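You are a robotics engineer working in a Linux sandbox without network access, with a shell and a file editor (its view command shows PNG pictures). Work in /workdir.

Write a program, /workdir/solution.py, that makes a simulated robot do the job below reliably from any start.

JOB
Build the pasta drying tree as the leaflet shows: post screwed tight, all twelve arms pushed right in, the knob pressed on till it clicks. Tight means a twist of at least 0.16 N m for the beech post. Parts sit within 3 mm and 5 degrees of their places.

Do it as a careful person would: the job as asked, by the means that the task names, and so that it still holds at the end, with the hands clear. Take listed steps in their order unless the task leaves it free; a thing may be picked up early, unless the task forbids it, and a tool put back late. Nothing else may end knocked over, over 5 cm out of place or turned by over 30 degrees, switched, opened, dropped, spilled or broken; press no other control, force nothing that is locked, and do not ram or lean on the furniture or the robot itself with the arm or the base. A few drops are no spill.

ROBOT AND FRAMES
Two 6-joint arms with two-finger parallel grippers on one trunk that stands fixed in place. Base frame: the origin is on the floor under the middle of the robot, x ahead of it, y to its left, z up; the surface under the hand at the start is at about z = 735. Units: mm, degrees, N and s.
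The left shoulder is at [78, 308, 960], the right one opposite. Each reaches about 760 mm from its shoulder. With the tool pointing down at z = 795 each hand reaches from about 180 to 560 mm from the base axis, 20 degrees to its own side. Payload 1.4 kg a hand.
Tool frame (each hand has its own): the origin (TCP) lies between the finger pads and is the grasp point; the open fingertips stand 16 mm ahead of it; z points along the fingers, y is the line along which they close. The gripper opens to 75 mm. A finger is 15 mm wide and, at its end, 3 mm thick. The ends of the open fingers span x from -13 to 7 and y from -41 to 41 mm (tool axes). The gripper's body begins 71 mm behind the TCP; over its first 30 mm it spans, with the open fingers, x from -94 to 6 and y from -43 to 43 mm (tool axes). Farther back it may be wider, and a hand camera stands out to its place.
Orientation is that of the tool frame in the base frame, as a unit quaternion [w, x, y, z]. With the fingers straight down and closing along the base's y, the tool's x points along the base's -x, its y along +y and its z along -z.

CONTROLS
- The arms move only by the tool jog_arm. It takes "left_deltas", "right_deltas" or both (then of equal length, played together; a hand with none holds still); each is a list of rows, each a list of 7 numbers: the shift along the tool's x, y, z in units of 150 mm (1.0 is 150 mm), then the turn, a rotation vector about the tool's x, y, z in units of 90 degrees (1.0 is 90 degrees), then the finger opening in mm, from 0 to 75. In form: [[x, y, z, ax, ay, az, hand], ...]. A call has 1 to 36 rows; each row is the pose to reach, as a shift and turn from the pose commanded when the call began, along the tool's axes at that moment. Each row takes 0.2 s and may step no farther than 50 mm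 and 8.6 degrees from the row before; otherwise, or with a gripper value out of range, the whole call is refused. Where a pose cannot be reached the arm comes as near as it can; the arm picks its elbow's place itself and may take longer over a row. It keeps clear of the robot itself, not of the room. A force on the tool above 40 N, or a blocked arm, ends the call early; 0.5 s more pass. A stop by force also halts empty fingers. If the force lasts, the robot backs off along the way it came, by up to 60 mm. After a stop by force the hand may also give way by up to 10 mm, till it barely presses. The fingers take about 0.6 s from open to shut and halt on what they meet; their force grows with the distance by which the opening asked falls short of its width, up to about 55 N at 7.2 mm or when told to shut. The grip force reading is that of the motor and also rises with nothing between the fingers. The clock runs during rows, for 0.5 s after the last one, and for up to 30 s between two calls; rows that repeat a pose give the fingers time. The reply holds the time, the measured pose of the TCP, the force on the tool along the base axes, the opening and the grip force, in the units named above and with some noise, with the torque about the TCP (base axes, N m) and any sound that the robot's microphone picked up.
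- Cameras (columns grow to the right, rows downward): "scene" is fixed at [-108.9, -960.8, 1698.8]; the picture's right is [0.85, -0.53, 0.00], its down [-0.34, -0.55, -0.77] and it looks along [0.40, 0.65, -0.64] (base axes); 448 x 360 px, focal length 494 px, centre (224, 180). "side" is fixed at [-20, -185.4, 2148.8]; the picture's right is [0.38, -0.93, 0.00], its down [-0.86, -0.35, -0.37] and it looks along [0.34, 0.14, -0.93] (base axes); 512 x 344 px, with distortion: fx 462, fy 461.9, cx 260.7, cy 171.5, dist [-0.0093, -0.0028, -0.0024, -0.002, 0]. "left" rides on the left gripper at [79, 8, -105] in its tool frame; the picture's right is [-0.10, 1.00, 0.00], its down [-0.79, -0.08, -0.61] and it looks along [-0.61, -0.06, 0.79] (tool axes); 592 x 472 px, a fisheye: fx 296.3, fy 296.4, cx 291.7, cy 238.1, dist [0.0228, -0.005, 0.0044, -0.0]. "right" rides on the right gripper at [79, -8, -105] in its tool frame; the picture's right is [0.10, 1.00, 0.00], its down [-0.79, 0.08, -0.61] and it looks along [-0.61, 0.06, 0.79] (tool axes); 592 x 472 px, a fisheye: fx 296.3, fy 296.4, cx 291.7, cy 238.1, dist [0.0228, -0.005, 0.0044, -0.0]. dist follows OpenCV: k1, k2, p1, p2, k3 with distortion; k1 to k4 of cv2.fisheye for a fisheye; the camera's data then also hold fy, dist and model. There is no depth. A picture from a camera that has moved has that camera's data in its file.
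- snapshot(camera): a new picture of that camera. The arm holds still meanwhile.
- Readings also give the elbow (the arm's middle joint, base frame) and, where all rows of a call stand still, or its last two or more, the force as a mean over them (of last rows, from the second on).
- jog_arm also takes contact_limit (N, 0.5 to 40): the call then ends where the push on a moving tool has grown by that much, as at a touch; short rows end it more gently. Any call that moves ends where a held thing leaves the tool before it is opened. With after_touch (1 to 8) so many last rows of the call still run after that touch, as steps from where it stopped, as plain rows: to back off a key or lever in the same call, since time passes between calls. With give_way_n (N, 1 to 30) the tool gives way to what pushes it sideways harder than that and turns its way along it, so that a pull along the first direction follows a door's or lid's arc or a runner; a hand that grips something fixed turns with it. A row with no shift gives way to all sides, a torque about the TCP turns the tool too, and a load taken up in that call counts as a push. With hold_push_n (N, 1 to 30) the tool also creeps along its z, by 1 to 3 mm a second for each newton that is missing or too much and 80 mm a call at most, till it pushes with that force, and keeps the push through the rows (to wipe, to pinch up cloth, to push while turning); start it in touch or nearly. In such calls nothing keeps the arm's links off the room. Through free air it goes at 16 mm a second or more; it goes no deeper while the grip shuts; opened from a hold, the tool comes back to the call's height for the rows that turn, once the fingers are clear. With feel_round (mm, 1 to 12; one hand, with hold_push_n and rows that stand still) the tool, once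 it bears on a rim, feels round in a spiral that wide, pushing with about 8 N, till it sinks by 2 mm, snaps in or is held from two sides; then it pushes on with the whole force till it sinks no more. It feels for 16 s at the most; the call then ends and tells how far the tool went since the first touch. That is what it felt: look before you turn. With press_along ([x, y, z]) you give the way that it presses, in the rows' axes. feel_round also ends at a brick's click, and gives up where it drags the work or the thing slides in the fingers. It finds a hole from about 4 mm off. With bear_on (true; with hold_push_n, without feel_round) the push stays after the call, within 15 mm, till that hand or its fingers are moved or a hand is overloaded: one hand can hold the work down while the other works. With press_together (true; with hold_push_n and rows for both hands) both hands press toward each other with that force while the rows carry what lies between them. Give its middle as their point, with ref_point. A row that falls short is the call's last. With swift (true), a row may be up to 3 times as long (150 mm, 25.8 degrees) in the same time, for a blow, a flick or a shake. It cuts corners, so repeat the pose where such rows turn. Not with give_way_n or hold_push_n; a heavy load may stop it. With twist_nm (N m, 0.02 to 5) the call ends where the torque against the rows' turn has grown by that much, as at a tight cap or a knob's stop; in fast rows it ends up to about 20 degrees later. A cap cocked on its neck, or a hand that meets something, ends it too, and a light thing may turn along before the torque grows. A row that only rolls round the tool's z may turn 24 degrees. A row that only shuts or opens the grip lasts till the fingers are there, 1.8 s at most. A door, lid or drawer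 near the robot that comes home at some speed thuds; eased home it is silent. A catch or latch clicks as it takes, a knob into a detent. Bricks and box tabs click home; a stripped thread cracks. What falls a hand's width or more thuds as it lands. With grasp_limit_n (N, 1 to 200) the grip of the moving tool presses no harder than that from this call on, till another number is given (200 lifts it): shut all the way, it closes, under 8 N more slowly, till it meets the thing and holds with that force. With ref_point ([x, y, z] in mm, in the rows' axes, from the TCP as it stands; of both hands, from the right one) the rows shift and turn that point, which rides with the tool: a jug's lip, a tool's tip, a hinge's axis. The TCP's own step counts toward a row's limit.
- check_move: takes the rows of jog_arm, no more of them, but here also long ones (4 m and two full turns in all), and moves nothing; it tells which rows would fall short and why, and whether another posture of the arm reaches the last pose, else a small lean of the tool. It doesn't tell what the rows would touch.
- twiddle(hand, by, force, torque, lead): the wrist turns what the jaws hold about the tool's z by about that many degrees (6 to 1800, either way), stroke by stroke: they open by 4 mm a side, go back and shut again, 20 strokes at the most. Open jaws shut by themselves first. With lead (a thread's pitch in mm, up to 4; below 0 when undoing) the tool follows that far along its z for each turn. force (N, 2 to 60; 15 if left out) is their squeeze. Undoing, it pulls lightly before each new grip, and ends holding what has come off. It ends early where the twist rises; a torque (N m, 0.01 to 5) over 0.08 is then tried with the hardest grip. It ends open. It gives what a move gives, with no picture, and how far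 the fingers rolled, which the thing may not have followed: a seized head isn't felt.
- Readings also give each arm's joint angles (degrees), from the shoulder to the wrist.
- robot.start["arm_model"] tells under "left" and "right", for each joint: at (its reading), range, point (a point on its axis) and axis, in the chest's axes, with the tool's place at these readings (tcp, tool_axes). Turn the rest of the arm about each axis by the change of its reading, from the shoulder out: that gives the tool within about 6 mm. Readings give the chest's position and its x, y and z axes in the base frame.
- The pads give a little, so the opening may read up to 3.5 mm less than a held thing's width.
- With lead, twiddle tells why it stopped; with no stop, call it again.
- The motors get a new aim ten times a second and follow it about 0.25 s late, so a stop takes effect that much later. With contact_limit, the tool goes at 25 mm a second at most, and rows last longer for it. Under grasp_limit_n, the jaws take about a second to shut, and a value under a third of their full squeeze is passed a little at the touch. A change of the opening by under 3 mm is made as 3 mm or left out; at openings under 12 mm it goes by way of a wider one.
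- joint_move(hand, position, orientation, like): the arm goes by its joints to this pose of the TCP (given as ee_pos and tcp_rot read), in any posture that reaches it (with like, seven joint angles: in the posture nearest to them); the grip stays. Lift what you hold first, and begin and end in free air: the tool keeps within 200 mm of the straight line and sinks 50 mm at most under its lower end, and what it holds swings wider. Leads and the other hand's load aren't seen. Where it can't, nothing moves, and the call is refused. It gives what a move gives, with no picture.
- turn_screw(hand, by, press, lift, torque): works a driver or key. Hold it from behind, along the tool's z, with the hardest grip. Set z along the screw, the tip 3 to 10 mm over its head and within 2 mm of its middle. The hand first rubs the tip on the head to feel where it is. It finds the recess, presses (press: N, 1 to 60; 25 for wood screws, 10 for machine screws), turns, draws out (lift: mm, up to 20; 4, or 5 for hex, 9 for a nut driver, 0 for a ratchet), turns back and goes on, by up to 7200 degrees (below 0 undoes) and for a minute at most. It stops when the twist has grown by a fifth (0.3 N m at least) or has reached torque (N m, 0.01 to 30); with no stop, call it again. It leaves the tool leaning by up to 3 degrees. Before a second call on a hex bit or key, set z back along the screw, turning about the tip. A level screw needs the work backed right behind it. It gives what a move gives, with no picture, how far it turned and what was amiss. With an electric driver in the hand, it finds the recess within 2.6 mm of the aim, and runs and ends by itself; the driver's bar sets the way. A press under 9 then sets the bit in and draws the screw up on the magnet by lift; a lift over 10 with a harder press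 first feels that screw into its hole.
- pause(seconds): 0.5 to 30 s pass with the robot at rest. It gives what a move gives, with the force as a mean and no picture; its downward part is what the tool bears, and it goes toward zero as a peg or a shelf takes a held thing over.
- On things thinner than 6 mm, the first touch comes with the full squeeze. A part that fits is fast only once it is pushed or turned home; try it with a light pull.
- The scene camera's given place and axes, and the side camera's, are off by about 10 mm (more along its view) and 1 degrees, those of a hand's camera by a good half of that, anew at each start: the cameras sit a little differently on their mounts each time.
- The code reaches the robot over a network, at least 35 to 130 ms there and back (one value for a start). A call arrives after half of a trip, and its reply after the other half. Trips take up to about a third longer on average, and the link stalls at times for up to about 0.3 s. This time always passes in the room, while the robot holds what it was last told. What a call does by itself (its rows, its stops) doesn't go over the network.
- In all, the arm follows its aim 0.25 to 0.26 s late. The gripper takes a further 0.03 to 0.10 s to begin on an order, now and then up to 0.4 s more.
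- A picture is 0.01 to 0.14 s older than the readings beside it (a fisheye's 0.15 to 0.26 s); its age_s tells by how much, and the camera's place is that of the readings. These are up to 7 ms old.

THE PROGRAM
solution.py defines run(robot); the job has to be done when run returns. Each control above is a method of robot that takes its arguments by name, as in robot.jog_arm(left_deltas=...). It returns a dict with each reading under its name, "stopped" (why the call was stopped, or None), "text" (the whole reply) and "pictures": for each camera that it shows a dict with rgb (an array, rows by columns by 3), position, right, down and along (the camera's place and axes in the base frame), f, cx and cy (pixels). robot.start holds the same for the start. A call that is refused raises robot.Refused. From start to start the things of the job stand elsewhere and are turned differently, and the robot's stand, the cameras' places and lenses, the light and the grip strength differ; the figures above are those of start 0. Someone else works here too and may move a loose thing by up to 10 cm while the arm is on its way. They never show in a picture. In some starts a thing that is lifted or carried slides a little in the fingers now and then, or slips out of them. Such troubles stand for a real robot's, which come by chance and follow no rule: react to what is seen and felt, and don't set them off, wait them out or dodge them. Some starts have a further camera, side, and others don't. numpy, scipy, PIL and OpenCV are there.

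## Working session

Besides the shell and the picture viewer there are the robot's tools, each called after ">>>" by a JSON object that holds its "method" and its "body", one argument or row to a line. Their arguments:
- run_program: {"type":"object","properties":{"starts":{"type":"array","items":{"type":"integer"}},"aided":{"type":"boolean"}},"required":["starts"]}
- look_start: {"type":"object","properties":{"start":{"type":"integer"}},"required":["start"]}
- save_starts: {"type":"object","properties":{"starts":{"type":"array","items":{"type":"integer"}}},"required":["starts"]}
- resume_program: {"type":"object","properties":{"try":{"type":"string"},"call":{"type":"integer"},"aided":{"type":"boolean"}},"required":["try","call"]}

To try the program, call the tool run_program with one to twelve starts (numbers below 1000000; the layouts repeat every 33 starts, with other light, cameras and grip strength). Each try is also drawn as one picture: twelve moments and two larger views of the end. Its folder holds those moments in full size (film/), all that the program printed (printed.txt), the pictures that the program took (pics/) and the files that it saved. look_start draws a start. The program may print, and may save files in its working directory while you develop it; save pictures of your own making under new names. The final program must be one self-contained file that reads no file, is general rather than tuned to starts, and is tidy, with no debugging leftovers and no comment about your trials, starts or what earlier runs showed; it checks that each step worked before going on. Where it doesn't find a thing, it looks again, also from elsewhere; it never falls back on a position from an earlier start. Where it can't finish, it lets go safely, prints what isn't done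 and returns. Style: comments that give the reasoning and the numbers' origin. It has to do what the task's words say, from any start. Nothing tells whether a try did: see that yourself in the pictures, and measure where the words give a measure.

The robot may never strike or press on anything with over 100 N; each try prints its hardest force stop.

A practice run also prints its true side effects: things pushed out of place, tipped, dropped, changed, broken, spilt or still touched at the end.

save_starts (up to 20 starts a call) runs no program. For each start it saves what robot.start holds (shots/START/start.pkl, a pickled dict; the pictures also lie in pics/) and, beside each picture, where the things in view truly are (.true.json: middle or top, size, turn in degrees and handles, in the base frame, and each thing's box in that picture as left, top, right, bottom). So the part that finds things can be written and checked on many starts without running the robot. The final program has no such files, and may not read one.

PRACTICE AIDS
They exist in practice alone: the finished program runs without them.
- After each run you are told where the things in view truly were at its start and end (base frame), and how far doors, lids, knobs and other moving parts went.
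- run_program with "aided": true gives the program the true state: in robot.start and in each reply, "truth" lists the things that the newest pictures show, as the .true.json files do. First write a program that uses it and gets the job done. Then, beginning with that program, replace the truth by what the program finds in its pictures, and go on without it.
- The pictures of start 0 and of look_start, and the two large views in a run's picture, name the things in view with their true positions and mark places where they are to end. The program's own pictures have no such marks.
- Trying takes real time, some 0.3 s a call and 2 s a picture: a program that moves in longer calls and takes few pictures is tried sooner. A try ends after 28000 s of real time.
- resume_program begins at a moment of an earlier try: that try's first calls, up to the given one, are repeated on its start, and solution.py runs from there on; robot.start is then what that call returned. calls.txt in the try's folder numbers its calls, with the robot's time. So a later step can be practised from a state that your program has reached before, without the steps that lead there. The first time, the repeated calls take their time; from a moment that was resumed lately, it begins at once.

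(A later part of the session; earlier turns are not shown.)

View /workdir/v/m.png

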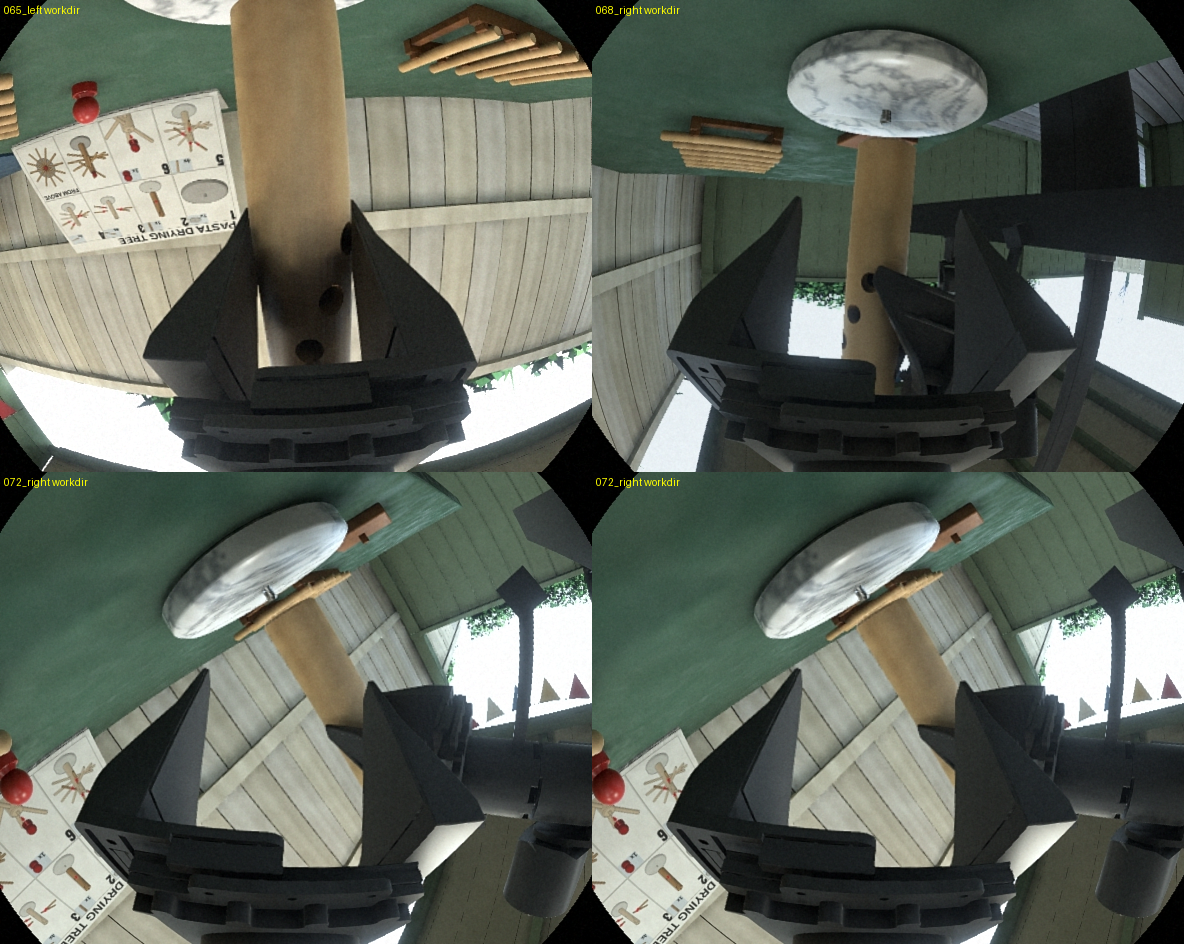

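```bash
cd /workdir && W=420 ./lg.sh 018_start8 75 95 "see |rack|review|TRUTH" | head -30; python3 - <<'E'
import json
for l in open('runs/018_start8/calls.jsonl'):
    d=json.loads(l)
    if 76<=d['n']<=90 and 'right_joint angles' in d['r']: print(d['n'],d['r']['right_joint angles'],d['r']['right_ee_pos'])
E
```

```text
[75] play l rows=11 t=142.7 at [260.9 436.3 1039.3] lag [-3. 0.3 1.1 -0.1 0.3 0.8] F [1.5 1.7 1.4] w 74.8 
[76] play r rows=11 t=145.5 at [407.8 31.9 865.6] lag [-1.2 -0.3 -0.6 0.2 0.2 0.4] F [-1.3 0. 1.2] w 72.0 
[77] play r rows=7 t=147.5 at [396.2 87.3 846.7] lag [0.6 0.1 -1.2 -0. -0.3 -0.2] F [-1.7 -1.1 1.7] w 72.0 
[77] viewpoint -90 55 0 11.84 ()
[78] play l rows=12 t=150.6 at [395.7 211.4 893.] lag [0.4 -1.4 -0.6 -0.3 -0.4 -0.1] F [0. 0.8 0.4] w 74.8 
[80] play r rows=21 t=158.0 at [393.1 90.2 845.2] lag [-0.3 -0.7 -0.6 -0. -0.5 -0.2] F [0.5 -0.6 0.] w 0.0 {'grasp_limit_n': 30.0} 
[80] twist [0.03 0.03 0.06]
[80] MISHAP back (most recent call last):
[81] play r rows=10 t=160.8 at [338.2 99.4 862.3] lag [-0.9 0.3 2.9 0.1 -0.3 -0.] F [0.5 -1.6 -0.6] w 17.9 
[82] play l rows=12 t=163.8 at [259.1 437. 1040.] lag [-1.2 -0.4 0.4 0.2 0.3 0.7] F [0.3 0. -0.7] w 74.8 
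[83] play r rows=36 t=170.1 at [138.9 -192.3 1314.1] lag [0.3 -0.1 -0.1 -0.1 -0. -0.1] F [-0.5 -1.1 -0.3] w 17.9 [('right hand out of reach, approached as far as the arm can', "row 22 (row 22: the arm can't take that pose from this posture; short by 41.0 mm and 8.0 degrees)")]
[84] play r rows=12 t=173.1 at [115.4 -423.8 1624.8] lag [7.9 -6.6 4.4 0.8 1.7 1.3] F [0.1 0.1 1.7] w 17.9 
[85] play r rows=12 t=175.1 at [278.8 -650.7 1465.5] lag [0.6 0.1 -0.2 0.1 -0. 0.1] F [0. -0.7 2.3] w 17.9 [('right hand out of reach, approached as far as the arm can', 'row 7 (row 7: joint 6 at its end (1 is at the shoulder); short by 41.0 mm and 10.0 degrees)')]
[86] play r rows=13 t=176.0 at [285.4 -652.3 1456.7] lag [0.6 0.2 -0.2 0.1 -0. 0.1] F [0.5 0.3 2.1] w 17.9 [('right hand out of reach, approached as far as the arm can', 'row 1 (row 1: joint 6 at its end (1 is at the shoulder); short by 19.0 mm and 5.0 degrees)')]
[86] MISHAP rm in arms if norm(arm.told - REST) > 4})
[87] play r rows=13 t=176.9 at [291.3 -652.7 1447.1] lag [0.4 0.5 0.1 0. -0. 0.1] F [0.6 -1.1 2.8] w 17.9 [('right hand out of reach, approached as far as the arm can', 'row 1 (row 1: joint 6 at its end (1 is at the shoulder); short by 20.0 mm and 5.0 degrees)')]
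[88] play r rows=12 t=177.7 at [298.5 -653.7 1438.4] lag [0.6 0.2 -0.2 0.1 -0. 0.1] F [0. -0.2 -0.4] w 17.9 [('right hand out of reach, approached as far as the arm can', 'row 1 (row 1: joint 6 at its end (1 is at the shoulder); short by 20.0 mm and 5.0 degrees)')]
[89] play r rows=12 t=178.5 at [304.3 -653.7 1429.7] lag [0.6 0.3 -0.2 0.1 -0. 0.1] F [0.3 -0.1 2.9] w 17.9 [('right hand out of reach, approached as far as the arm can', 'row 1 (row 1: joint 6 at its end (1 is at the shoulder); short by 20.0 mm and 5.0 degrees)')]
[89] MISHAP rm in arms if norm(arm.told - REST) > 4})
[90] play r rows=12 t=179.3 at [309.1 -653.7 1419.9] lag [0.4 0.5 0.1 0. -0. 0.1] F [-0.3 -1.1 2.6] w 17.9 [('right hand out of reach, approached as far as the arm can', 'row 1 (row 1: joint 6 at its end (1 is at the shoulder); short by 21.0 mm and 5.0 degrees)')]
[91] play r rows=12 t=180.2 at [314.9 -653.5 1411.] lag [0.6 0.2 -0.2 0.1 -0. 0.1] F [-0.5 -0.3 3.5] w 17.9 [('right hand out of reach, approached as far as the arm can', 'row 1 (row 1: joint 4, 6 at its end (1 is at the shoulder); short by 19.0 mm and 5.0 degrees)')]
[92] play r rows=12 t=181.0 at [319.3 -653.6 1401.8] lag [0.6 0.3 -0.2 0.1 -0. 0.1] F [0.3 -0.8 3.] w 17.9 [('right hand out of reach, approached as far as the arm can', 'row 1 (row 1: joint 4, 6 at its end (1 is at the shoulder); short by 20.0 mm and 5.0 degrees)')]
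[92] MISHAP rm in arms if norm(arm.told - REST) > 4})
[93] play r rows=12 t=181.8 at [322. -655.6 1397.9] lag [0.6 0.3 -0.2 0. 0. 0.1] F [-0.2 0.4 -2.1] w 17.9 [('right hand out of reach, approached as far as the arm can', 'row 1 (row 1: joint 4, 6 at its end (1 is at the shoulder); short by 27.0 mm and 6.0 degrees)')]
[94] play r rows=12 t=182.6 at [322.4 -655.7 1397.3] lag [0.4 0.5 0.2 0. -0. 0.1] F [-0.1 -1.4 1.] w 17.9 [('right hand out of reach, approached as far as the arm can', 'row 1 (row 1: joint 4, 6 at its end (1 is at the shoulder); short by 28.0 mm and 7.0 degrees)')]
[95] play r rows=12 t=183.4 at [323.3 -655.5 1397.2] lag [0.7 0.4 -0.2 0. 0. 0.1] F [-0.6 -0.5 -0.3] w 17.9 [('right hand out of reach, approached as far as the arm can', 'row 1 (row 1: joint 4, 6 at its end (1 is at the shoulder); short by 28.0 mm and 7.0 degrees)')]
[95] MISHAP rm in arms if norm(arm.told - REST) > 4})
76 [26.7, 36.3, 0.0, 105.9, -2.3, 23.2, -49.1] [409.6, 32.4, 867.9]
77 [33.7, 42.0, 0.0, 103.3, -14.7, 27.5, -38.6] [398.0, 87.3, 848.9]
78 [33.7, 42.0, 0.0, 103.3, -14.7, 27.5, -38.6] [398.0, 87.3, 848.7]
80 [64.2, 45.1, 0.0, 93.1, 5.8, 153.0, 47.7] [395.9, 88.8, 841.9]
81 [71.0, 42.5, 0.0, 90.5, 24.9, 156.1, 62.5] [340.8, 96.8, 859.7]
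82 [71.0, 42.5, 0.0, 90.4, 24.9, 156.1, 62.6] [340.7, 96.9, 860.0]
83 [88.7, -33.7, 0.0, 57.9, 85.1, 131.5, 26.5] [157.8, -196.1, 1320.2]
84 [110.2, -49.7, 0.0, 68.4, -15.9, 115.0, 84.0] [137.9, -423.7, 1624.7]
85 [122.4, -57.5, 0.0, 71.9, -73.1, 107.5, 114.9] [294.3, -647.3, 1464.8]
86 [123.3, -57.6, 0.0, 71.9, -75.2, 106.8, 115.0] [300.7, -648.9, 1456.0]
87 [124.4, -58.0, 0.0, 72.5, -77.5, 105.5, 115.1] [306.2, -649.1, 1446.7]
88 [125.4, -58.2, 0.0, 72.5, -79.4, 104.6, 115.2] [313.4, -650.4, 1437.7]
89 [126.4, -58.4, 0.0, 72.6, -81.2, 103.7, 115.3] [319.0, -650.4, 1429.0]
90 [127.3, -58.6, 0.0, 73.0, -83.5, 102.6, 115.4] [323.5, -650.2, 1419.5]
```

View /workdir/runs/018_start27/film.png

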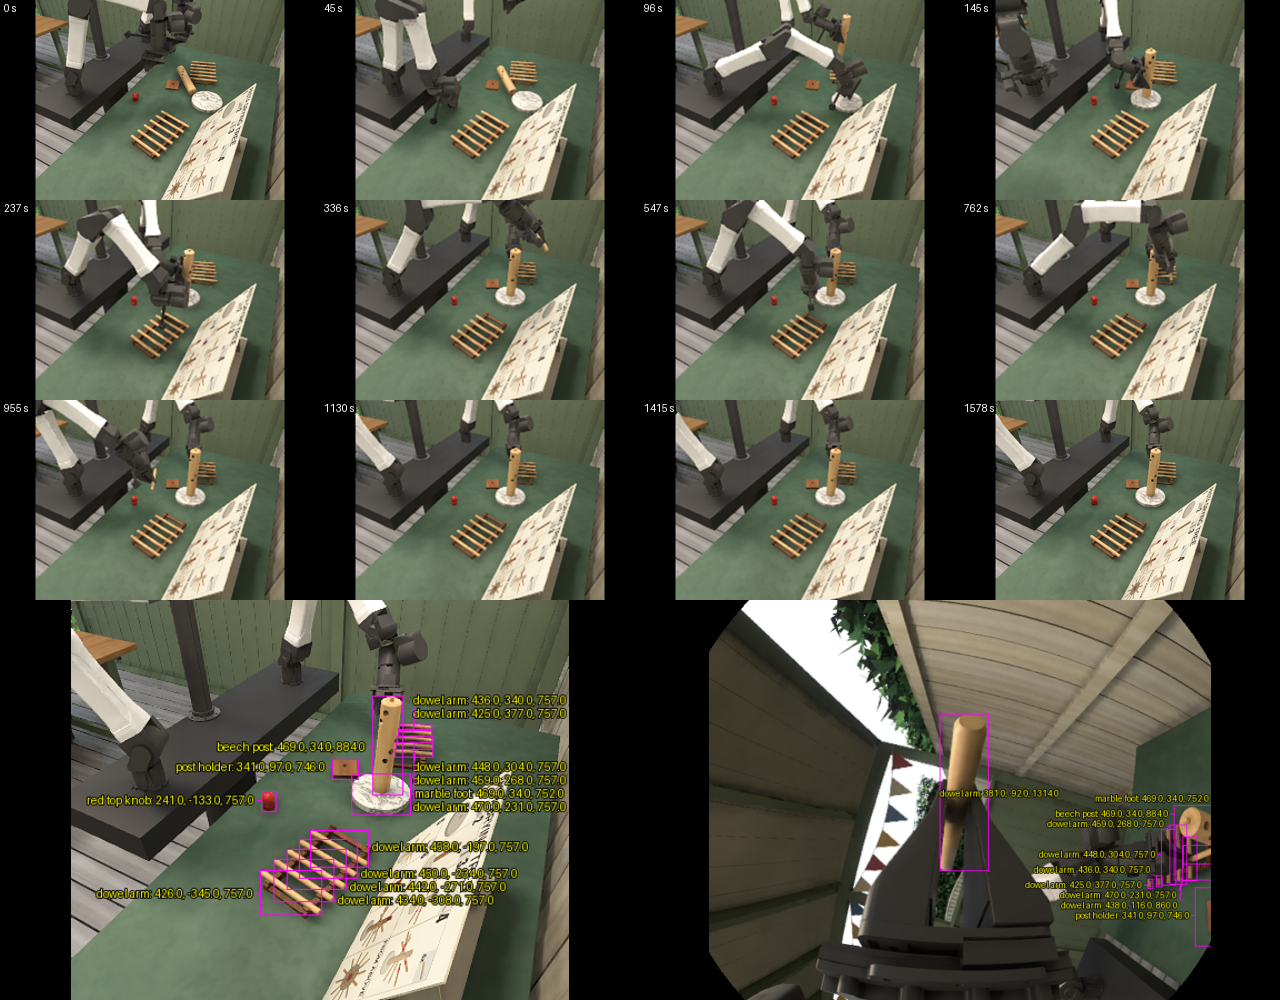

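```bash
cd /workdir && grep -n -E "MISHAP|CHECKPOINT|route short" runs/018_start27/dbg.txt | cut -c1-70 | head -20; W=330 ./lg.sh 018_start27 119 142 "see . (rack|dowel n.*[0-9]\] off|fingers|knob|foot)|rack|review" | head -60
```

```text
125:[12] CHECKPOINT erect_post0
276:[78] CHECKPOINT screw_post0
368:[122] CHECKPOINT fit_level0
408:[136] CHECKPOINT lined0
497:[178] MISHAP   File "solution.py", line 2145, in fit_level
587:[194] CHECKPOINT fit_level0
627:[210] CHECKPOINT lined0
693:[239] MISHAP ^^^^^^^^^^^^^^^^^^^^^^^^^^^^^^^^^
709:[242] MISHAP Traceback (most recent call last):
802:[257] CHECKPOINT fit_level0
817:[263] CHECKPOINT lined0
870:[287] MISHAP   File "solution.py", line 2145, in fit_level
958:[303] CHECKPOINT fit_level0
998:[319] CHECKPOINT lined0
1055:[341] MISHAP   File "solution.py", line 2145, in fit_level
1153:[357] CHECKPOINT fit_level0
1191:[373] CHECKPOINT lined0
1263:[413] MISHAP   File "solution.py", line 2145, in fit_level
[119] TRUTH marbl[469,34,752,-102,0] beech[469,34,884,112,0] red t[241,-133,757,-71,0]
[119] see r tree n=128 share=0.80 m=15 res=0.37 [0.25 10.12 -0.08 -0.05 -0.03 0.12 0.24] off [0.8 0.6 -0.1]
[119] veins 0.19
[120] holes 0.52 [0.52]
[120] hole slide 4.0
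[120] see r tree n=133 share=0.83 m=5 res=0.36 [-0.02 0.09 0.04 -0.02 -0.02 -7.15 0.24] off [0.8 0.1 -0.1]
[120] see l tree n=94 share=0.76 m=5 res=0.30 [0.37 -0.4 0.24 -0.03 -0.27 0.18 0.12] off [0.6 -0.3 0.2]
[120] facing 23.03 8.03
[121] play l rows=10 t=269.6 at [413. 3.7 863.6] lag [-0.1 -0.7 3.1 -0.2 -0.6 0.3] F [1.8 0.1 -1.1] w 71.6 
[122] play l rows=19 t=274.2 at [258.1 431.6 1037.4] lag [1.1 -0.7 3.1 -0.5 -0. -0.3] F [2. 0.7 1.5] w 71.6 
[122] play r rows=19 t=274.2 at [254.7 -444.7 1043.5] lag [-1.6 0.2 -0.2 -0.2 -0. -0.3] F [-1.1 0.2 -0.4] w 75.0 
[122] CHECKPOINT fit_level0
[123] play l rows=10 t=276.9 at [427.4 176.5 812.5] lag [2.1 2.9 -0.6 0.2 -0.4 0.4] F [0.2 -0.1 1.8] w 29.6 
[123] play r rows=10 t=276.9 at [410. -149.3 811.4] lag [0.5 1.2 0.8 -0.3 -0.3 0.] F [-0.1 -0.1 1.6] w 30.2 
[124] see l tree n=125 share=0.82 m=8 res=0.40 [1.31 -0.37 1.01 -0.17 0. -0.91 -0.12] off [2.2 -0.1 0.9]
[125] see r dowel n=54 share=0.67 m=6 res=0.07 [0.47 0.09 -0.25 -0.12 -0.46 -0.08 0.1] off [-0.9 -1.9 -0.5]
[125] see r tree n=100 share=0.76 m=5 res=0.30 [-0.72 0.33 -0.19 -0.02 0.04 -0.08 0.2] off [0.8 0. -0.1]
[126] play l rows=7 t=279.4 at [459.1 187.8 761.7] lag [1.3 0.9 -0.2 -0. -0.1 -0.3] F [-2.2 0.4 1.6] w 29.6 
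[126] play r rows=7 t=279.4 at [440.7 -155.8 761.7] lag [2. 0.2 -0.2 0.1 -0.2 0.3] F [-1.1 0.5 1.7] w 30.2 
[127] play l rows=2 t=280.6 at [459.3 187.8 761.8] lag [1.1 0.9 -0.3 -0.1 -0.1 -0.3] F [-1.7 1.4 0.2] w 10.8 {'grasp_limit_n': 200} 
[127] play r rows=2 t=280.6 at [442.6 -155.1 761.6] lag [0.1 -0.5 -0.1 -0. 0.1 0.1] F [-2. -1.6 0.9] w 10.8 {'grasp_limit_n': 200} 
[128] play l rows=5 t=282.2 at [459.6 188.9 804.2] lag [0.9 -0.3 2.3 -0.1 -0.1 -0.2] F [1.1 -1.2 -1.5] w 10.8 
[128] play r rows=5 t=282.2 at [440.8 -155.3 803.8] lag [1.9 -0.3 2.8 0.1 -0.2 -0.] F [-1.3 -0.5 -1.7] w 10.8 
[129] TRUTH marbl[469,34,752,-102,0] dowel[486,197,799,17,0] dowel[469,-161,799,-13,0] beech[469,34,884,112,0] red t[241,-133,757,-71,0]
[129] see l dowel n=59 share=0.92 m=1 res=0.17 [0.03 0.21 0.17 -0.04 0.12 0.23 0.01] held off [1. 0.1 0.1]
[130] see r dowel n=62 share=0.89 m=2 res=0.12 [1.29 -0.25 0.61 0.06 0.28 0.08 0.] held off [-0.8 -0.6 -0.3]
[131] play l rows=29 t=289.8 at [406.8 191.7 861.] lag [0. 0. 0.5 -0.4 -0.1 -0.4] F [2.3 -0.1 -1.] w 10.8 
[131] play r rows=29 t=289.8 at [410.1 -151.2 1296.5] lag [0.2 -0.2 -5. -0.3 -0.4 0.3] F [2.3 0.3 1.1] w 10.8 
[132] TRUTH marbl[469,34,752,-102,0] dowel[417,166,856,-68,0] dowel[411,-123,1292,102,104] beech[469,34,884,112,0] red t[241,-133,757,-71,0]
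[132] see l tree n=80 share=0.88 m=3 res=0.19 [0.85 -0.86 0.57 0.05 -0.3 -0.02 -0.09] off [1.5 -1.3 0.6]
[132] see l dowel n=63 share=0.86 m=0 res=0.13 [0.2 -0.21 0.16 -0.16 -0.07 0.02 0.01] held off [0.4 -0.1 -0.7]
[133] see r tree n=171 share=0.90 m=4 res=0.20 [-3.8 1.64 -0.3 0.02 0.14 0.14 0.07] off [-2.2 1.3 -0.3]
[133] see r dowel n=51 share=0.63 m=6 res=0.16 [-0.15 0.16 0.43 0.16 0.04 0.05 -0.08] held off [-1.8 -1.1 2.]
[134] play l rows=36 t=297.0 at [418.8 161.4 865.9] lag [-0.2 -0.5 -0.1 0. 0. -0.] F [-1. 0.8 -0.4] w 10.8 [('right hand out of reach, approached as far as the arm can', "row 31 (row 31: the arm would meet the robot's body; short by 10.0 mm and 1.0 degrees)")]
[134] play r rows=36 t=297.0 at [242.4 -178.7 782.8] lag [-0.3 0.3 -0.1 0. 0.1 0.1] F [-0.8 -0.7 7.2] w 10.8 [('right hand out of reach, approached as far as the arm can', "row 31 (row 31: the arm would meet the robot's body; short by 10.0 mm and 1.0 degrees)")]
[135] TRUTH marbl[469,34,752,-102,0] dowel[430,136,861,-69,1] dowel[231,-152,784,117,21] beech[469,34,884,112,0] red t[231,-132,761,-74,23]
[135] see l tree n=97 share=0.94 m=7 res=0.26 [-0.76 -1.33 -0.41 0.07 0.07 -0.07 -0.13] off [0.6 -1.8 -0.4]
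[135] tip left [-2.62 -0.09 12.38] [True, True]
[136] see r tree n=106 share=0.86 m=2 res=0.16 [-0.07 0.27 -0.19 -0.19 -0.09 0.1 -0.01] off [1. 0.2 -0.2]
[136] tip right [82.73 -291.21 -14.45] [True, True]
[136] CHECKPOINT lined0
[137] play l rows=36 t=305.1 at [418.7 157.2 863.7] lag [1.5 -0.7 1.2 0.1 -0.2 0.2] F [-0.4 1.3 -0.4] w 10.8 
[137] play r rows=36 t=305.1 at [341.4 -151.6 804.6] lag [6.7 7.8 10.3 2.1 -1.8 0.9] F [-2.9 0. 0.6] w 10.8 
[138] play l rows=36 t=312.9 at [418.8 157.2 863.7] lag [1.4 -0.7 1.2 0.1 -0.2 0.2] F [0. 0.3 -0.2] w 10.8 
[138] play r rows=36 t=312.9 at [428.5 -123.1 827.2] lag [6. 7.4 13.9 2.1 -1.6 0.7] F [-3.2 -1.6 -0.6] w 10.8 
[139] play l rows=36 t=320.7 at [418.8 157.2 863.7] lag [1.4 -0.7 1.2 0.1 -0.2 0.2] F [-0.2 -0.2 -0.5] w 10.8 
[139] play r rows=36 t=320.7 at [488.3 -104.3 842.4] lag [4.5 7.5 16.4 2. -1.5 0.6] F [-2.1 -0.6 0.5] w 10.8 
[140] play l rows=36 t=328.5 at [418.8 157.2 863.7] lag [1.4 -0.7 1.2 0.1 -0.2 0.2] F [-0.3 0.1 -0.6] w 10.8 
[140] play r rows=36 t=328.5 at [570.7 -74.7 951.2] lag [1.2 4.3 25. 2.6 -2.4 0.9] F [2.2 0. -0.5] w 10.8 
[141] play l rows=36 t=336.3 at [418.9 157.1 863.6] lag [1.3 -0.7 1.3 0.1 -0.2 0.2] F [0.4 -0.2 0.5] w 10.8 
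[141] play r rows=36 t=336.3 at [586.8 -64.3 1098.2] lag [-5.6 -1.8 24.5 2.4 -2.4 0.8] F [2.7 0.4 0.8] w 10.8 
[142] play l rows=36 t=344.2 at [418.9 157.1 863.6] lag [1.3 -0.7 1.3 0.1 -0.2 0.2] F [-0.3 0.8 -0.3] w 10.8 
[142] play r rows=36 t=344.2 at [526.7 -78.9 1224.4] lag [-11.3 -7.6 17. 2.4 -2.4 1.] F [3.7 0.4 2.8] w 10.8 
```

```bash
cd /workdir && grep -hE "spot|post plan" runs/018_start27/dbg.txt | head; grep -E "TRUTH" runs/018_start27/dbg.txt | sed -E 's/ red t.*//' | awk '{print $1,$3,$4}' | head -44 | tr '\n' ';' | cut -c1-2600; echo; grep -h "\] spot" runs/01[5-8]*/dbg.txt | sed -E 's/ +/ /g' | awk '$1=="[12]"' | sort | uniq | head -30
```

```text
[12] spot [460.  10. 735.] 107.94 166.36 12.55
[35] post plan 40 None
[46] post plan 77.92 ('left', (95, 19.0, 110))
[2] marbl[557,35,752,94,0] beech[397,156,757,39,90];[19] marbl[557,35,752,94,0] beech[397,156,757,39,90];[24] marbl[557,35,752,94,0] beech[397,156,757,39,90];[30] marbl[557,35,752,94,0] beech[397,156,757,39,90];[35] marbl[557,35,752,94,0] beech[397,156,757,39,90];[42] marbl[557,35,752,94,0] beech[396,156,797,39,90];[46] marbl[557,35,752,94,0] beech[269,332,757,-179,90];[53] marbl[557,35,752,94,0] beech[269,332,806,-179,90];[56] marbl[557,35,752,94,0] beech[396,398,919,-78,3];[63] marbl[462,7,752,67,0] beech[396,398,918,-78,3];[66] marbl[462,7,752,67,0] beech[463,6,910,-79,2];[68] marbl[462,7,752,67,0] beech[463,6,911,-79,2];[71] marbl[462,7,752,67,0] beech[462,9,909,-79,0];[73] marbl[462,7,752,67,0] beech[462,6,905,-79,0];[81] marbl[457,5,752,63,0] beech[457,5,892,171,0];[84] marbl[459,7,752,61,0] beech[459,7,891,63,0];[87] marbl[459,7,752,61,0] beech[459,7,890,-46,0];[90] marbl[459,7,752,61,0] beech[459,7,890,-155,0];[93] marbl[459,7,752,61,0] beech[459,7,889,96,0];[96] marbl[459,7,752,61,0] beech[459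,7,888,-12,0];[99] marbl[459,7,752,61,0] beech[459,7,887,-122,0];[102] marbl[455,6,752,58,0] beech[455,6,886,128,0];[105] marbl[449,6,752,53,0] beech[449,6,885,17,0];[108] marbl[448,14,752,43,0] beech[448,14,884,-94,0];[111] marbl[459,25,752,-10,0] beech[459,25,884,-156,0];[115] marbl[466,29,752,-58,0] beech[466,29,884,156,0];[119] marbl[469,34,752,-102,0] beech[469,34,884,112,0];[129] marbl[469,34,752,-102,0] dowel[486,197,799,17,0];[132] marbl[469,34,752,-102,0] dowel[417,166,856,-68,0];[135] marbl[469,34,752,-102,0] dowel[430,136,861,-69,1];[184] marbl[469,34,752,-102,0] dowel[304,318,1034,5,32];[187] marbl[469,34,752,-102,0] dowel[448,259,1022,63,32];[190] marbl[469,34,752,-102,0] dowel[367,130,1022,-29,20];[193] marbl[469,34,752,-102,0] dowel[417,338,1018,-69,30];[196] marbl[469,34,752,-102,0] dowel[418,165,854,-68,4];[199] marbl[469,34,752,-102,0] dowel[426,134,858,-68,3];[202] marbl[469,34,752,-102,0] dowel[278,442,1020,34,34];[206] marbl[469,34,752,-102,0] dowel[415,167,855,-67,1];[209] marbl[469,34,752,-102,0] dowel[428,135,858,-69,1];[247] marbl[469,34,752,-102,0] dowel[305,319,1035,0,32];[250] marbl[469,34,752,-102,0] dowel[443,262,1023,63,33];[253] marbl[469,34,752,-102,0] dowel[362,119,1025,-28,20];[256] marbl[469,34,752,-102,0] dowel[416,341,1016,-70,30];[259] marbl[469,34,752,-102,0] dowel[417,166,857,-69,0];

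[12] spot [370. -70. 735.] 57.28 188.68 16.18
[12] spot [370. -70. 735.] 57.66 188.29 15.59
[12] spot [380. -50. 735.] 11.93 220.01 56.95
[12] spot [380. -50. 735.] 11.94 220.27 56.95
[12] spot [380. -50. 735.] 19.97 220.2 8.36
[12] spot [380. -50. 735.] 19.99 220.06 8.32
[12] spot [390. -10. 735.] 4.82 238.8 36.0
[12] spot [390. -70. 735.] 51.14 186.6 15.53
[12] spot [390. 0. 735.] 4.9 236.62 91.13
[12] spot [390. 20. 735.] 29.56 196.36 23.27
[12] spot [390. 20. 735.] 4.93 220.79 18.0
[12] spot [390. 20. 735.] 4.94 220.32 18.0
[12] spot [390. 20. 735.] 5.19 227.42 57.54
[12] spot [390. 20. 735.] 9.39 220.12 46.09
[12] spot [390. 30. 735.] 37.42 191.18 33.45
[12] spot [390. 30. 735.] 7.96 221.15 82.73
[12] spot [390. 30. 735.] 7.96 221.23 82.73
[12] spot [390. 40. 735.] 4.19 223.63 104.18
[12] spot [390. 40. 735.] 48.22 184.81 18.59
[12] spot [390. 70. 735.] 18.99 219.93 35.86
[12] spot [390. 90. 735.] 25.68 221.76 51.0
[12] spot [400. 10. 735.] 5.04 219.74 55.77
[12] spot [400. 60. 735.] 15.43 217.81 15.59
[12] spot [460. 10. 735.] 107.94 166.36 12.55
```

```bash
cd /workdir && cat > t_reach.py <<'E'
from replay import *
g=load(None,[]); g['DBG']['file']=None; G=type('G',(),g); g['DBG']['robot']=None
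job=g['restore'](open('runs/018_start27/ck_122_fit_level0.bin','rb').read())
def lee(x,y,f):
    out=[]
    for level in (0,2,5):
        job.level=level
        for fa in ([f,-15] if level<5 else [f]):
            job.tree.pose=g['frame'](g['spin'](2,90+fa-30*level),[x,y,759])
            for arm in job.arms:
                for d in (-45,18):
                    T=g['backed'](job.mouth(arm),d)@G.DOWEL_GRASPS[0]; q=g['joints_for'](arm.side,T)
                    out.append((g['leeway'](q),level,arm.name[0],fa,d,q))
    return min(out,key=lambda o:o[0])
for f in (15,25):
    print('facing',f)
    for x in range(330,480,20): print(x,' '.join(f'{(r:=lee(x,y,f))[0]:5.0f}{r[2]}{r[1]}' for y in range(-130,140,40)))
print(lee(450,10,25)); print(lee(390,0,15)); print(lee(330,0,15))
E
python3 t_reach.py; python3 - <<'E'
import sys; sys.argv=['x']
from harness import *
g=load(None,[]); os.chdir('/tmp/rp'); import harness; harness.CK=g['checkpoint']
print([(s,*state(g,str(s)).spot[:2].astype(int).tolist()) for s in range(33)])
E
```

```text
facing 15
330   -10r5     3r5    15r5    25r5    21l2    11l2     1l2
350    -8r5     3r5    14r5    24r5    20l2    11l2     2l2
370    -7r5     4r5    14r5    23r5    19l2    11l2     2l2
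390    -5r5     5r5    14r5    23r5    19l2    11l2     3l2
410    -4r5     5r5    14r5    22r5    18l2    11l2     3l2
430    -3r5     5r5    14r5    21r5    18l2    11l2     4l2
450    -2r5     6r5    14r5    18r0    16l0    11l2     4l2
470    -2r5     6r5    10r0    13r0    12l0     8l0     4l2
facing 25
330   -22r5   -10r5     1r5    11r5    20r5    11l2     1l2
350   -20r5   -10r5     1r5    11r5    19r5    11l2     2l2
370   -19r5    -9r5     1r5    10r5    18r5    11l2     2l2
390   -18r5    -8r5     1r5     9r5    17r5    11l2     3l2
410   -17r5    -8r5     1r5     9r5    13r0    11l2     3l2
430   -16r5    -8r5     1r5     6r0     7r0     7r0     4l2
450   -15r5    -7r5    -3r0    -1r0    -1r0  -110r0  -110r0
470  -110r0  -110r0  -110r0  -110r0  -110r0  -110r0  -110r0
(-0.9438130152163922, 0, 'r', 25, -45, array([  12.62,   62.82,   36.16,   88.94,   57.86, -104.67]))
(24.538513026942567, 5, 'r', 15, -45, array([ 11.54,  -1.93, 115.77,  33.09,  55.06, -93.46]))
(27.39753430223142, 5, 'r', 15, -45, array([ 14.39, -15.47, 127.41,  33.39,  56.65, -90.6 ]))
[(0, 390, -10), (1, 390, 0), (2, 380, -50), (3, 390, 20), (4, 390, 20), (5, 400, 60), (6, 390, 40), (7, 390, 0), (8, 390, 90), (9, 380, -50), (10, 380, 130), (11, 390, 30), (12, 380, 50), (13, 370, -70), (14, 390, 30), (15, 390, 0), (16, 390, -90), (17, 390, 20), (18, 390, -40), (19, 390, 70), (20, 390, 70), (21, 370, 60), (22, 450, -90), (23, 390, -70), (24, 390, 10), (25, 360, -50), (26, 380, 20), (27, 450, 10), (28, 390, -70), (29, 390, -50), (30, 390, 100), (31, 390, 0), (32, 380, 50)]
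```

```bash
cd /workdir && python3 - <<'E'
import glob,re,numpy as np
for d in sorted(glob.glob('runs/01[5-8]_*')):
    L=open(d+'/dbg.txt').read().split('\n'); spot=None; last=None; out=[]
    for l in L:
        m=re.search(r'\] spot \[(.*?)\]',l)
        if m: spot=np.array(m[1].split(),float)[:2]
        m=re.search(r'marbl\[(-?\d+),(-?\d+)',l)
        if m: last=np.array([float(m[1]),float(m[2])])
        m=re.search(r'\] facing (\S+) (\S+)',l)
        if m: out.append(f'f{float(m[1]):.0f}{(last-spot).astype(int).tolist()}'.replace(' ',''))
        m=re.search(r'level done \[(.*?)\] (\S+)',l)
        if m: out.append(f'L{float(m[2]):.0f}{(last-spot).astype(int).tolist()}'.replace(' ',''))
    print(d[5:].replace('start',''),spot.astype(int),*out)
E
cat >> t_reach.py <<'E'
print(lee(380,130,15)); print(lee(390,-90,15)); print(lee(390,-90,25))
E
python3 t_reach.py | tail -3
```

```text
015_0 [390   0] f-20[3,16] f-66[8,15] f67[9,14] f25[10,14] f18[7,15] L18[4,10] L17[3,9] L17[2,10] L18[3,11] L17[2,9] L47[2,9]
015_11 [390  30] f-83[-14,12] f58[-14,13] f7[-15,15] L19[-11,14] L19[-9,13] L18[-2,24]
015_14 [390  30] f-16[9,17] f-62[13,21] f68[17,26] f20[19,28] L18[19,25] L18[19,20] L18[15,14] L18[10,8] L18[7,7]
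015_3 [400  10] f-42[12,21]
015_6 [390  40] f46[-16,5] f17[-18,4] L18[-12,5]
015_9 [400 -50] f24[13,25] L18[11,15] L17[9,8] L17[5,-3] L18[7,-2]
016_11 [390  30] f-45[-7,5] f90[-14,12] f37[-12,16] f11[-17,17] L18[-11,15] L18[-9,14] L18[-8,15] L17[-5,12] L16[-4,11] L46[-4,11]
016_12 [390  40] f-6[-13,-12] f-34[-17,-7] f-71[-19,0] f54[-16,6] f32[-18,6] f22[-20,5] L19[-14,6] L18[-11,5] L18[-9,7] L18[-6,9] L17[-6,11] L48[-6,11]
016_2 [380 -50] f-84[-10,0] f52[-16,7] f34[-22,4] f21[-23,4] L18[-17,5] L18[-12,4]
016_3 [390  20] f42[-2,14] f15[-5,20] L18[-3,12] L18[-2,10] L18[-1,11] L18[-1,9] L17[-2,12] L48[-3,14]
016_4 [390  20] f-0[-4,15] f-37[4,22] f-77[10,24] f69[13,26] f36[16,29] f19[15,32] L18[15,24] L18[12,18]
016_9 [380 -50] f39[5,16] f20[1,21] L18[3,14] L18[2,9] L17[4,10] L18[5,8] L18[5,8] L48[5,9]
017_13 [370 -70] f-58[1,15] f69[6,17] f22[11,19] L19[8,9] L17[6,7] L17[7,8]
017_19 [390  70] f-11[1,12] f-65[10,18] f63[12,19] f21[13,24] L18[12,16] L17[9,10] L18[7,8] L18[5,8] L18[4,8] L48[4,8]
017_2 [380 -50] f-59[-7,-7] f80[-14,1] f40[-17,8] f26[-20,7] f14[-22,6] L18[-17,6] L18[-11,4] L18[-9,6] L18[-8,5]
017_26 [390  20] f8[-11,7] L19[-9,6]
017_4 [390  20] f5[-6,12] L18[-5,9] L18[-4,9] L17[-3,8] L18[-4,8] L18[-6,8] L48[-6,8]
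017_7 [390   0] f-28[0,12] f-69[7,20] f62[8,18] f34[11,22] f19[11,25] L18[11,18] L18[9,11] L18[9,8] L18[8,7] L18[7,7] L48[7,7]
018_13 [370 -70] f-51[4,15] f76[13,16] f31[15,20] f13[16,24] L19[14,17] L17[10,9] L17[8,7] L17[8,6] L17[9,5] L47[9,5]
018_17 [390  20] f77[-14,-2] f26[-20,7] f15[-22,6] L18[-14,6] L18[-11,7] L18[-9,8] L18[-5,11] L17[-4,11] L49[-1,17]
018_27 [460  10] f-66[-1,15] f66[6,19] f23[9,24]
018_28 [390 -70] f24[7,12] L18[4,8] L18[3,8] L17[3,7] L18[4,7] L18[6,7] L47[6,7]
018_5 [400  60] f-68[-7,12] f82[-13,11] f57[-16,13] f31[-18,13] f23[-19,12] L19[-12,10] L18[-10,9] L18[-7,8] L18[-5,8] L18[-5,9] L49[-5,9]
018_8 [390  90]
(-1.3782018117242387, 2, 'l', -15, -45, array([  -9.33,   18.22,  100.6 ,   63.95,   54.56, -119.38]))
(4.578922913519548, 5, 'r', 15, -45, array([  -5.84,   -0.01,  112.19,   47.39,   47.15, -113.42]))
(-8.46907057988976, 5, 'r', 25, -45, array([  -5.55,   11.46,   98.78,   58.45,   44.48, -126.47]))
```

```bash
cd /workdir && cat > t_reach2.py <<'E'
from replay import *
g=load(None,[]); g['DBG']['file']=None; G=type('G',(),g); g['DBG']['robot']=None
job=g['restore'](open('runs/018_start27/ck_122_fit_level0.bin','rb').read())
def lee(x,y,f,level,arm,roll):
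    job.level=level; out=[]
    for fa in ([f,-15] if level<5 else [f]):
        job.tree.pose=g['frame'](g['spin'](2,90+fa-30*level),[x,y,759])
        M=job.tree.pose@g['hole_frame'](*job.hole(arm))@g['frame'](g['spin'](2,-arm.side*roll),22*G.Z)
        for d in (-45,18):
            q=g['joints_for'](arm.side,g['backed'](M,d)@G.DOWEL_GRASPS[0]); out.append((g['leeway'](q),job.own_room(arm,q[None],job.hand_balls(arm))[0]))
    return np.min(out,0)
R=(-30,-20,-10,0,10,20,30,40,50)
print(R)
for (x,y) in ((390,0),(380,140),(390,-100),(460,20),(340,0)):
    for arm in job.arms:
        if (y>100 and arm.side<0) or (y<-50 and arm.side>0) or (abs(y)<50 and arm.side>0): continue
        for level in (0,2,4,5):
            print(x,y,arm.name[0],level,' '.join('%4.0f/%-3.0f'%tuple(lee(x,y,20 if level==0 else 18,level,arm,r)) for r in R))
E
python3 t_reach2.py
```

```text
(-30, -20, -10, 0, 10, 20, 30, 40, 50)
390 0 r 0 -110/62   -12/127    7/122   19/110   19/98    18/87    18/80    14/73     7/55 
390 0 r 2 -110/47   -19/106   -0/134   15/132   21/122   21/110   21/98    21/89    14/72 
390 0 r 4 -110/32  -110/52   -12/126    5/148   20/150   21/143   21/131   21/113   21/92 
390 0 r 5 -110/25  -110/45   -20/105   -1/141   15/160   21/177   21/184   21/179   21/167
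380 140 l 0  -23/96    -8/105    4/98     1/89    -2/77    -5/66    -8/45   -10/13   -10/-16
380 140 l 2  -34/60   -18/110   -5/119    1/117   -2/109   -5/90    -8/67   -10/43   -10/10 
380 140 l 4 -110/17   -30/73   -16/117   -4/126   -2/118   -5/105   -8/86   -10/62   -10/41 
380 140 l 5  -13/103   -3/117    6/125   16/128   26/124   36/114   37/98    31/76    21/53 
390 -100 r 0 -110/48   -14/120    1/122    3/110    0/98    -2/87    -4/71    -5/42    -5/18 
390 -100 r 2 -110/34   -22/97    -7/133    5/132    3/122    0/110   -1/88    -2/60    -2/30 
390 -100 r 4 -110/21  -110/37   -18/109   -4/137    3/137    0/125   -1/108   -2/86    -2/59 
390 -100 r 5 -110/14  -110/30   -26/88   -10/129    3/147    0/162   -1/171   -2/165   -2/151
460 20 r 0 -110/67  -110/91  -110/113    7/151   19/165   19/156   19/149   19/122   20/93 
460 20 r 2 -110/54  -110/77  -110/101   -0/142   21/169   22/170   22/161   22/150   22/131
460 20 r 4 -110/40  -110/62  -110/86  -110/109   10/155   22/177   22/176   22/163   22/147
460 20 r 5 -110/33  -110/55  -110/79  -110/102    3/146   22/171   22/190   22/203   22/203
340 0 r 0  -13/81     2/79    16/75    21/65    21/53    20/41    14/31     7/25     1/18 
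340 0 r 2  -19/96    -5/91     9/88    22/85    23/83    23/74    22/63    15/51     9/36 
340 0 r 4  -32/64   -16/117   -2/117   11/112   23/105   23/95    23/85    23/77    18/63 
340 0 r 5 -110/20   -22/98    -7/132    6/150   19/165   23/170   23/166   23/153   23/135
```

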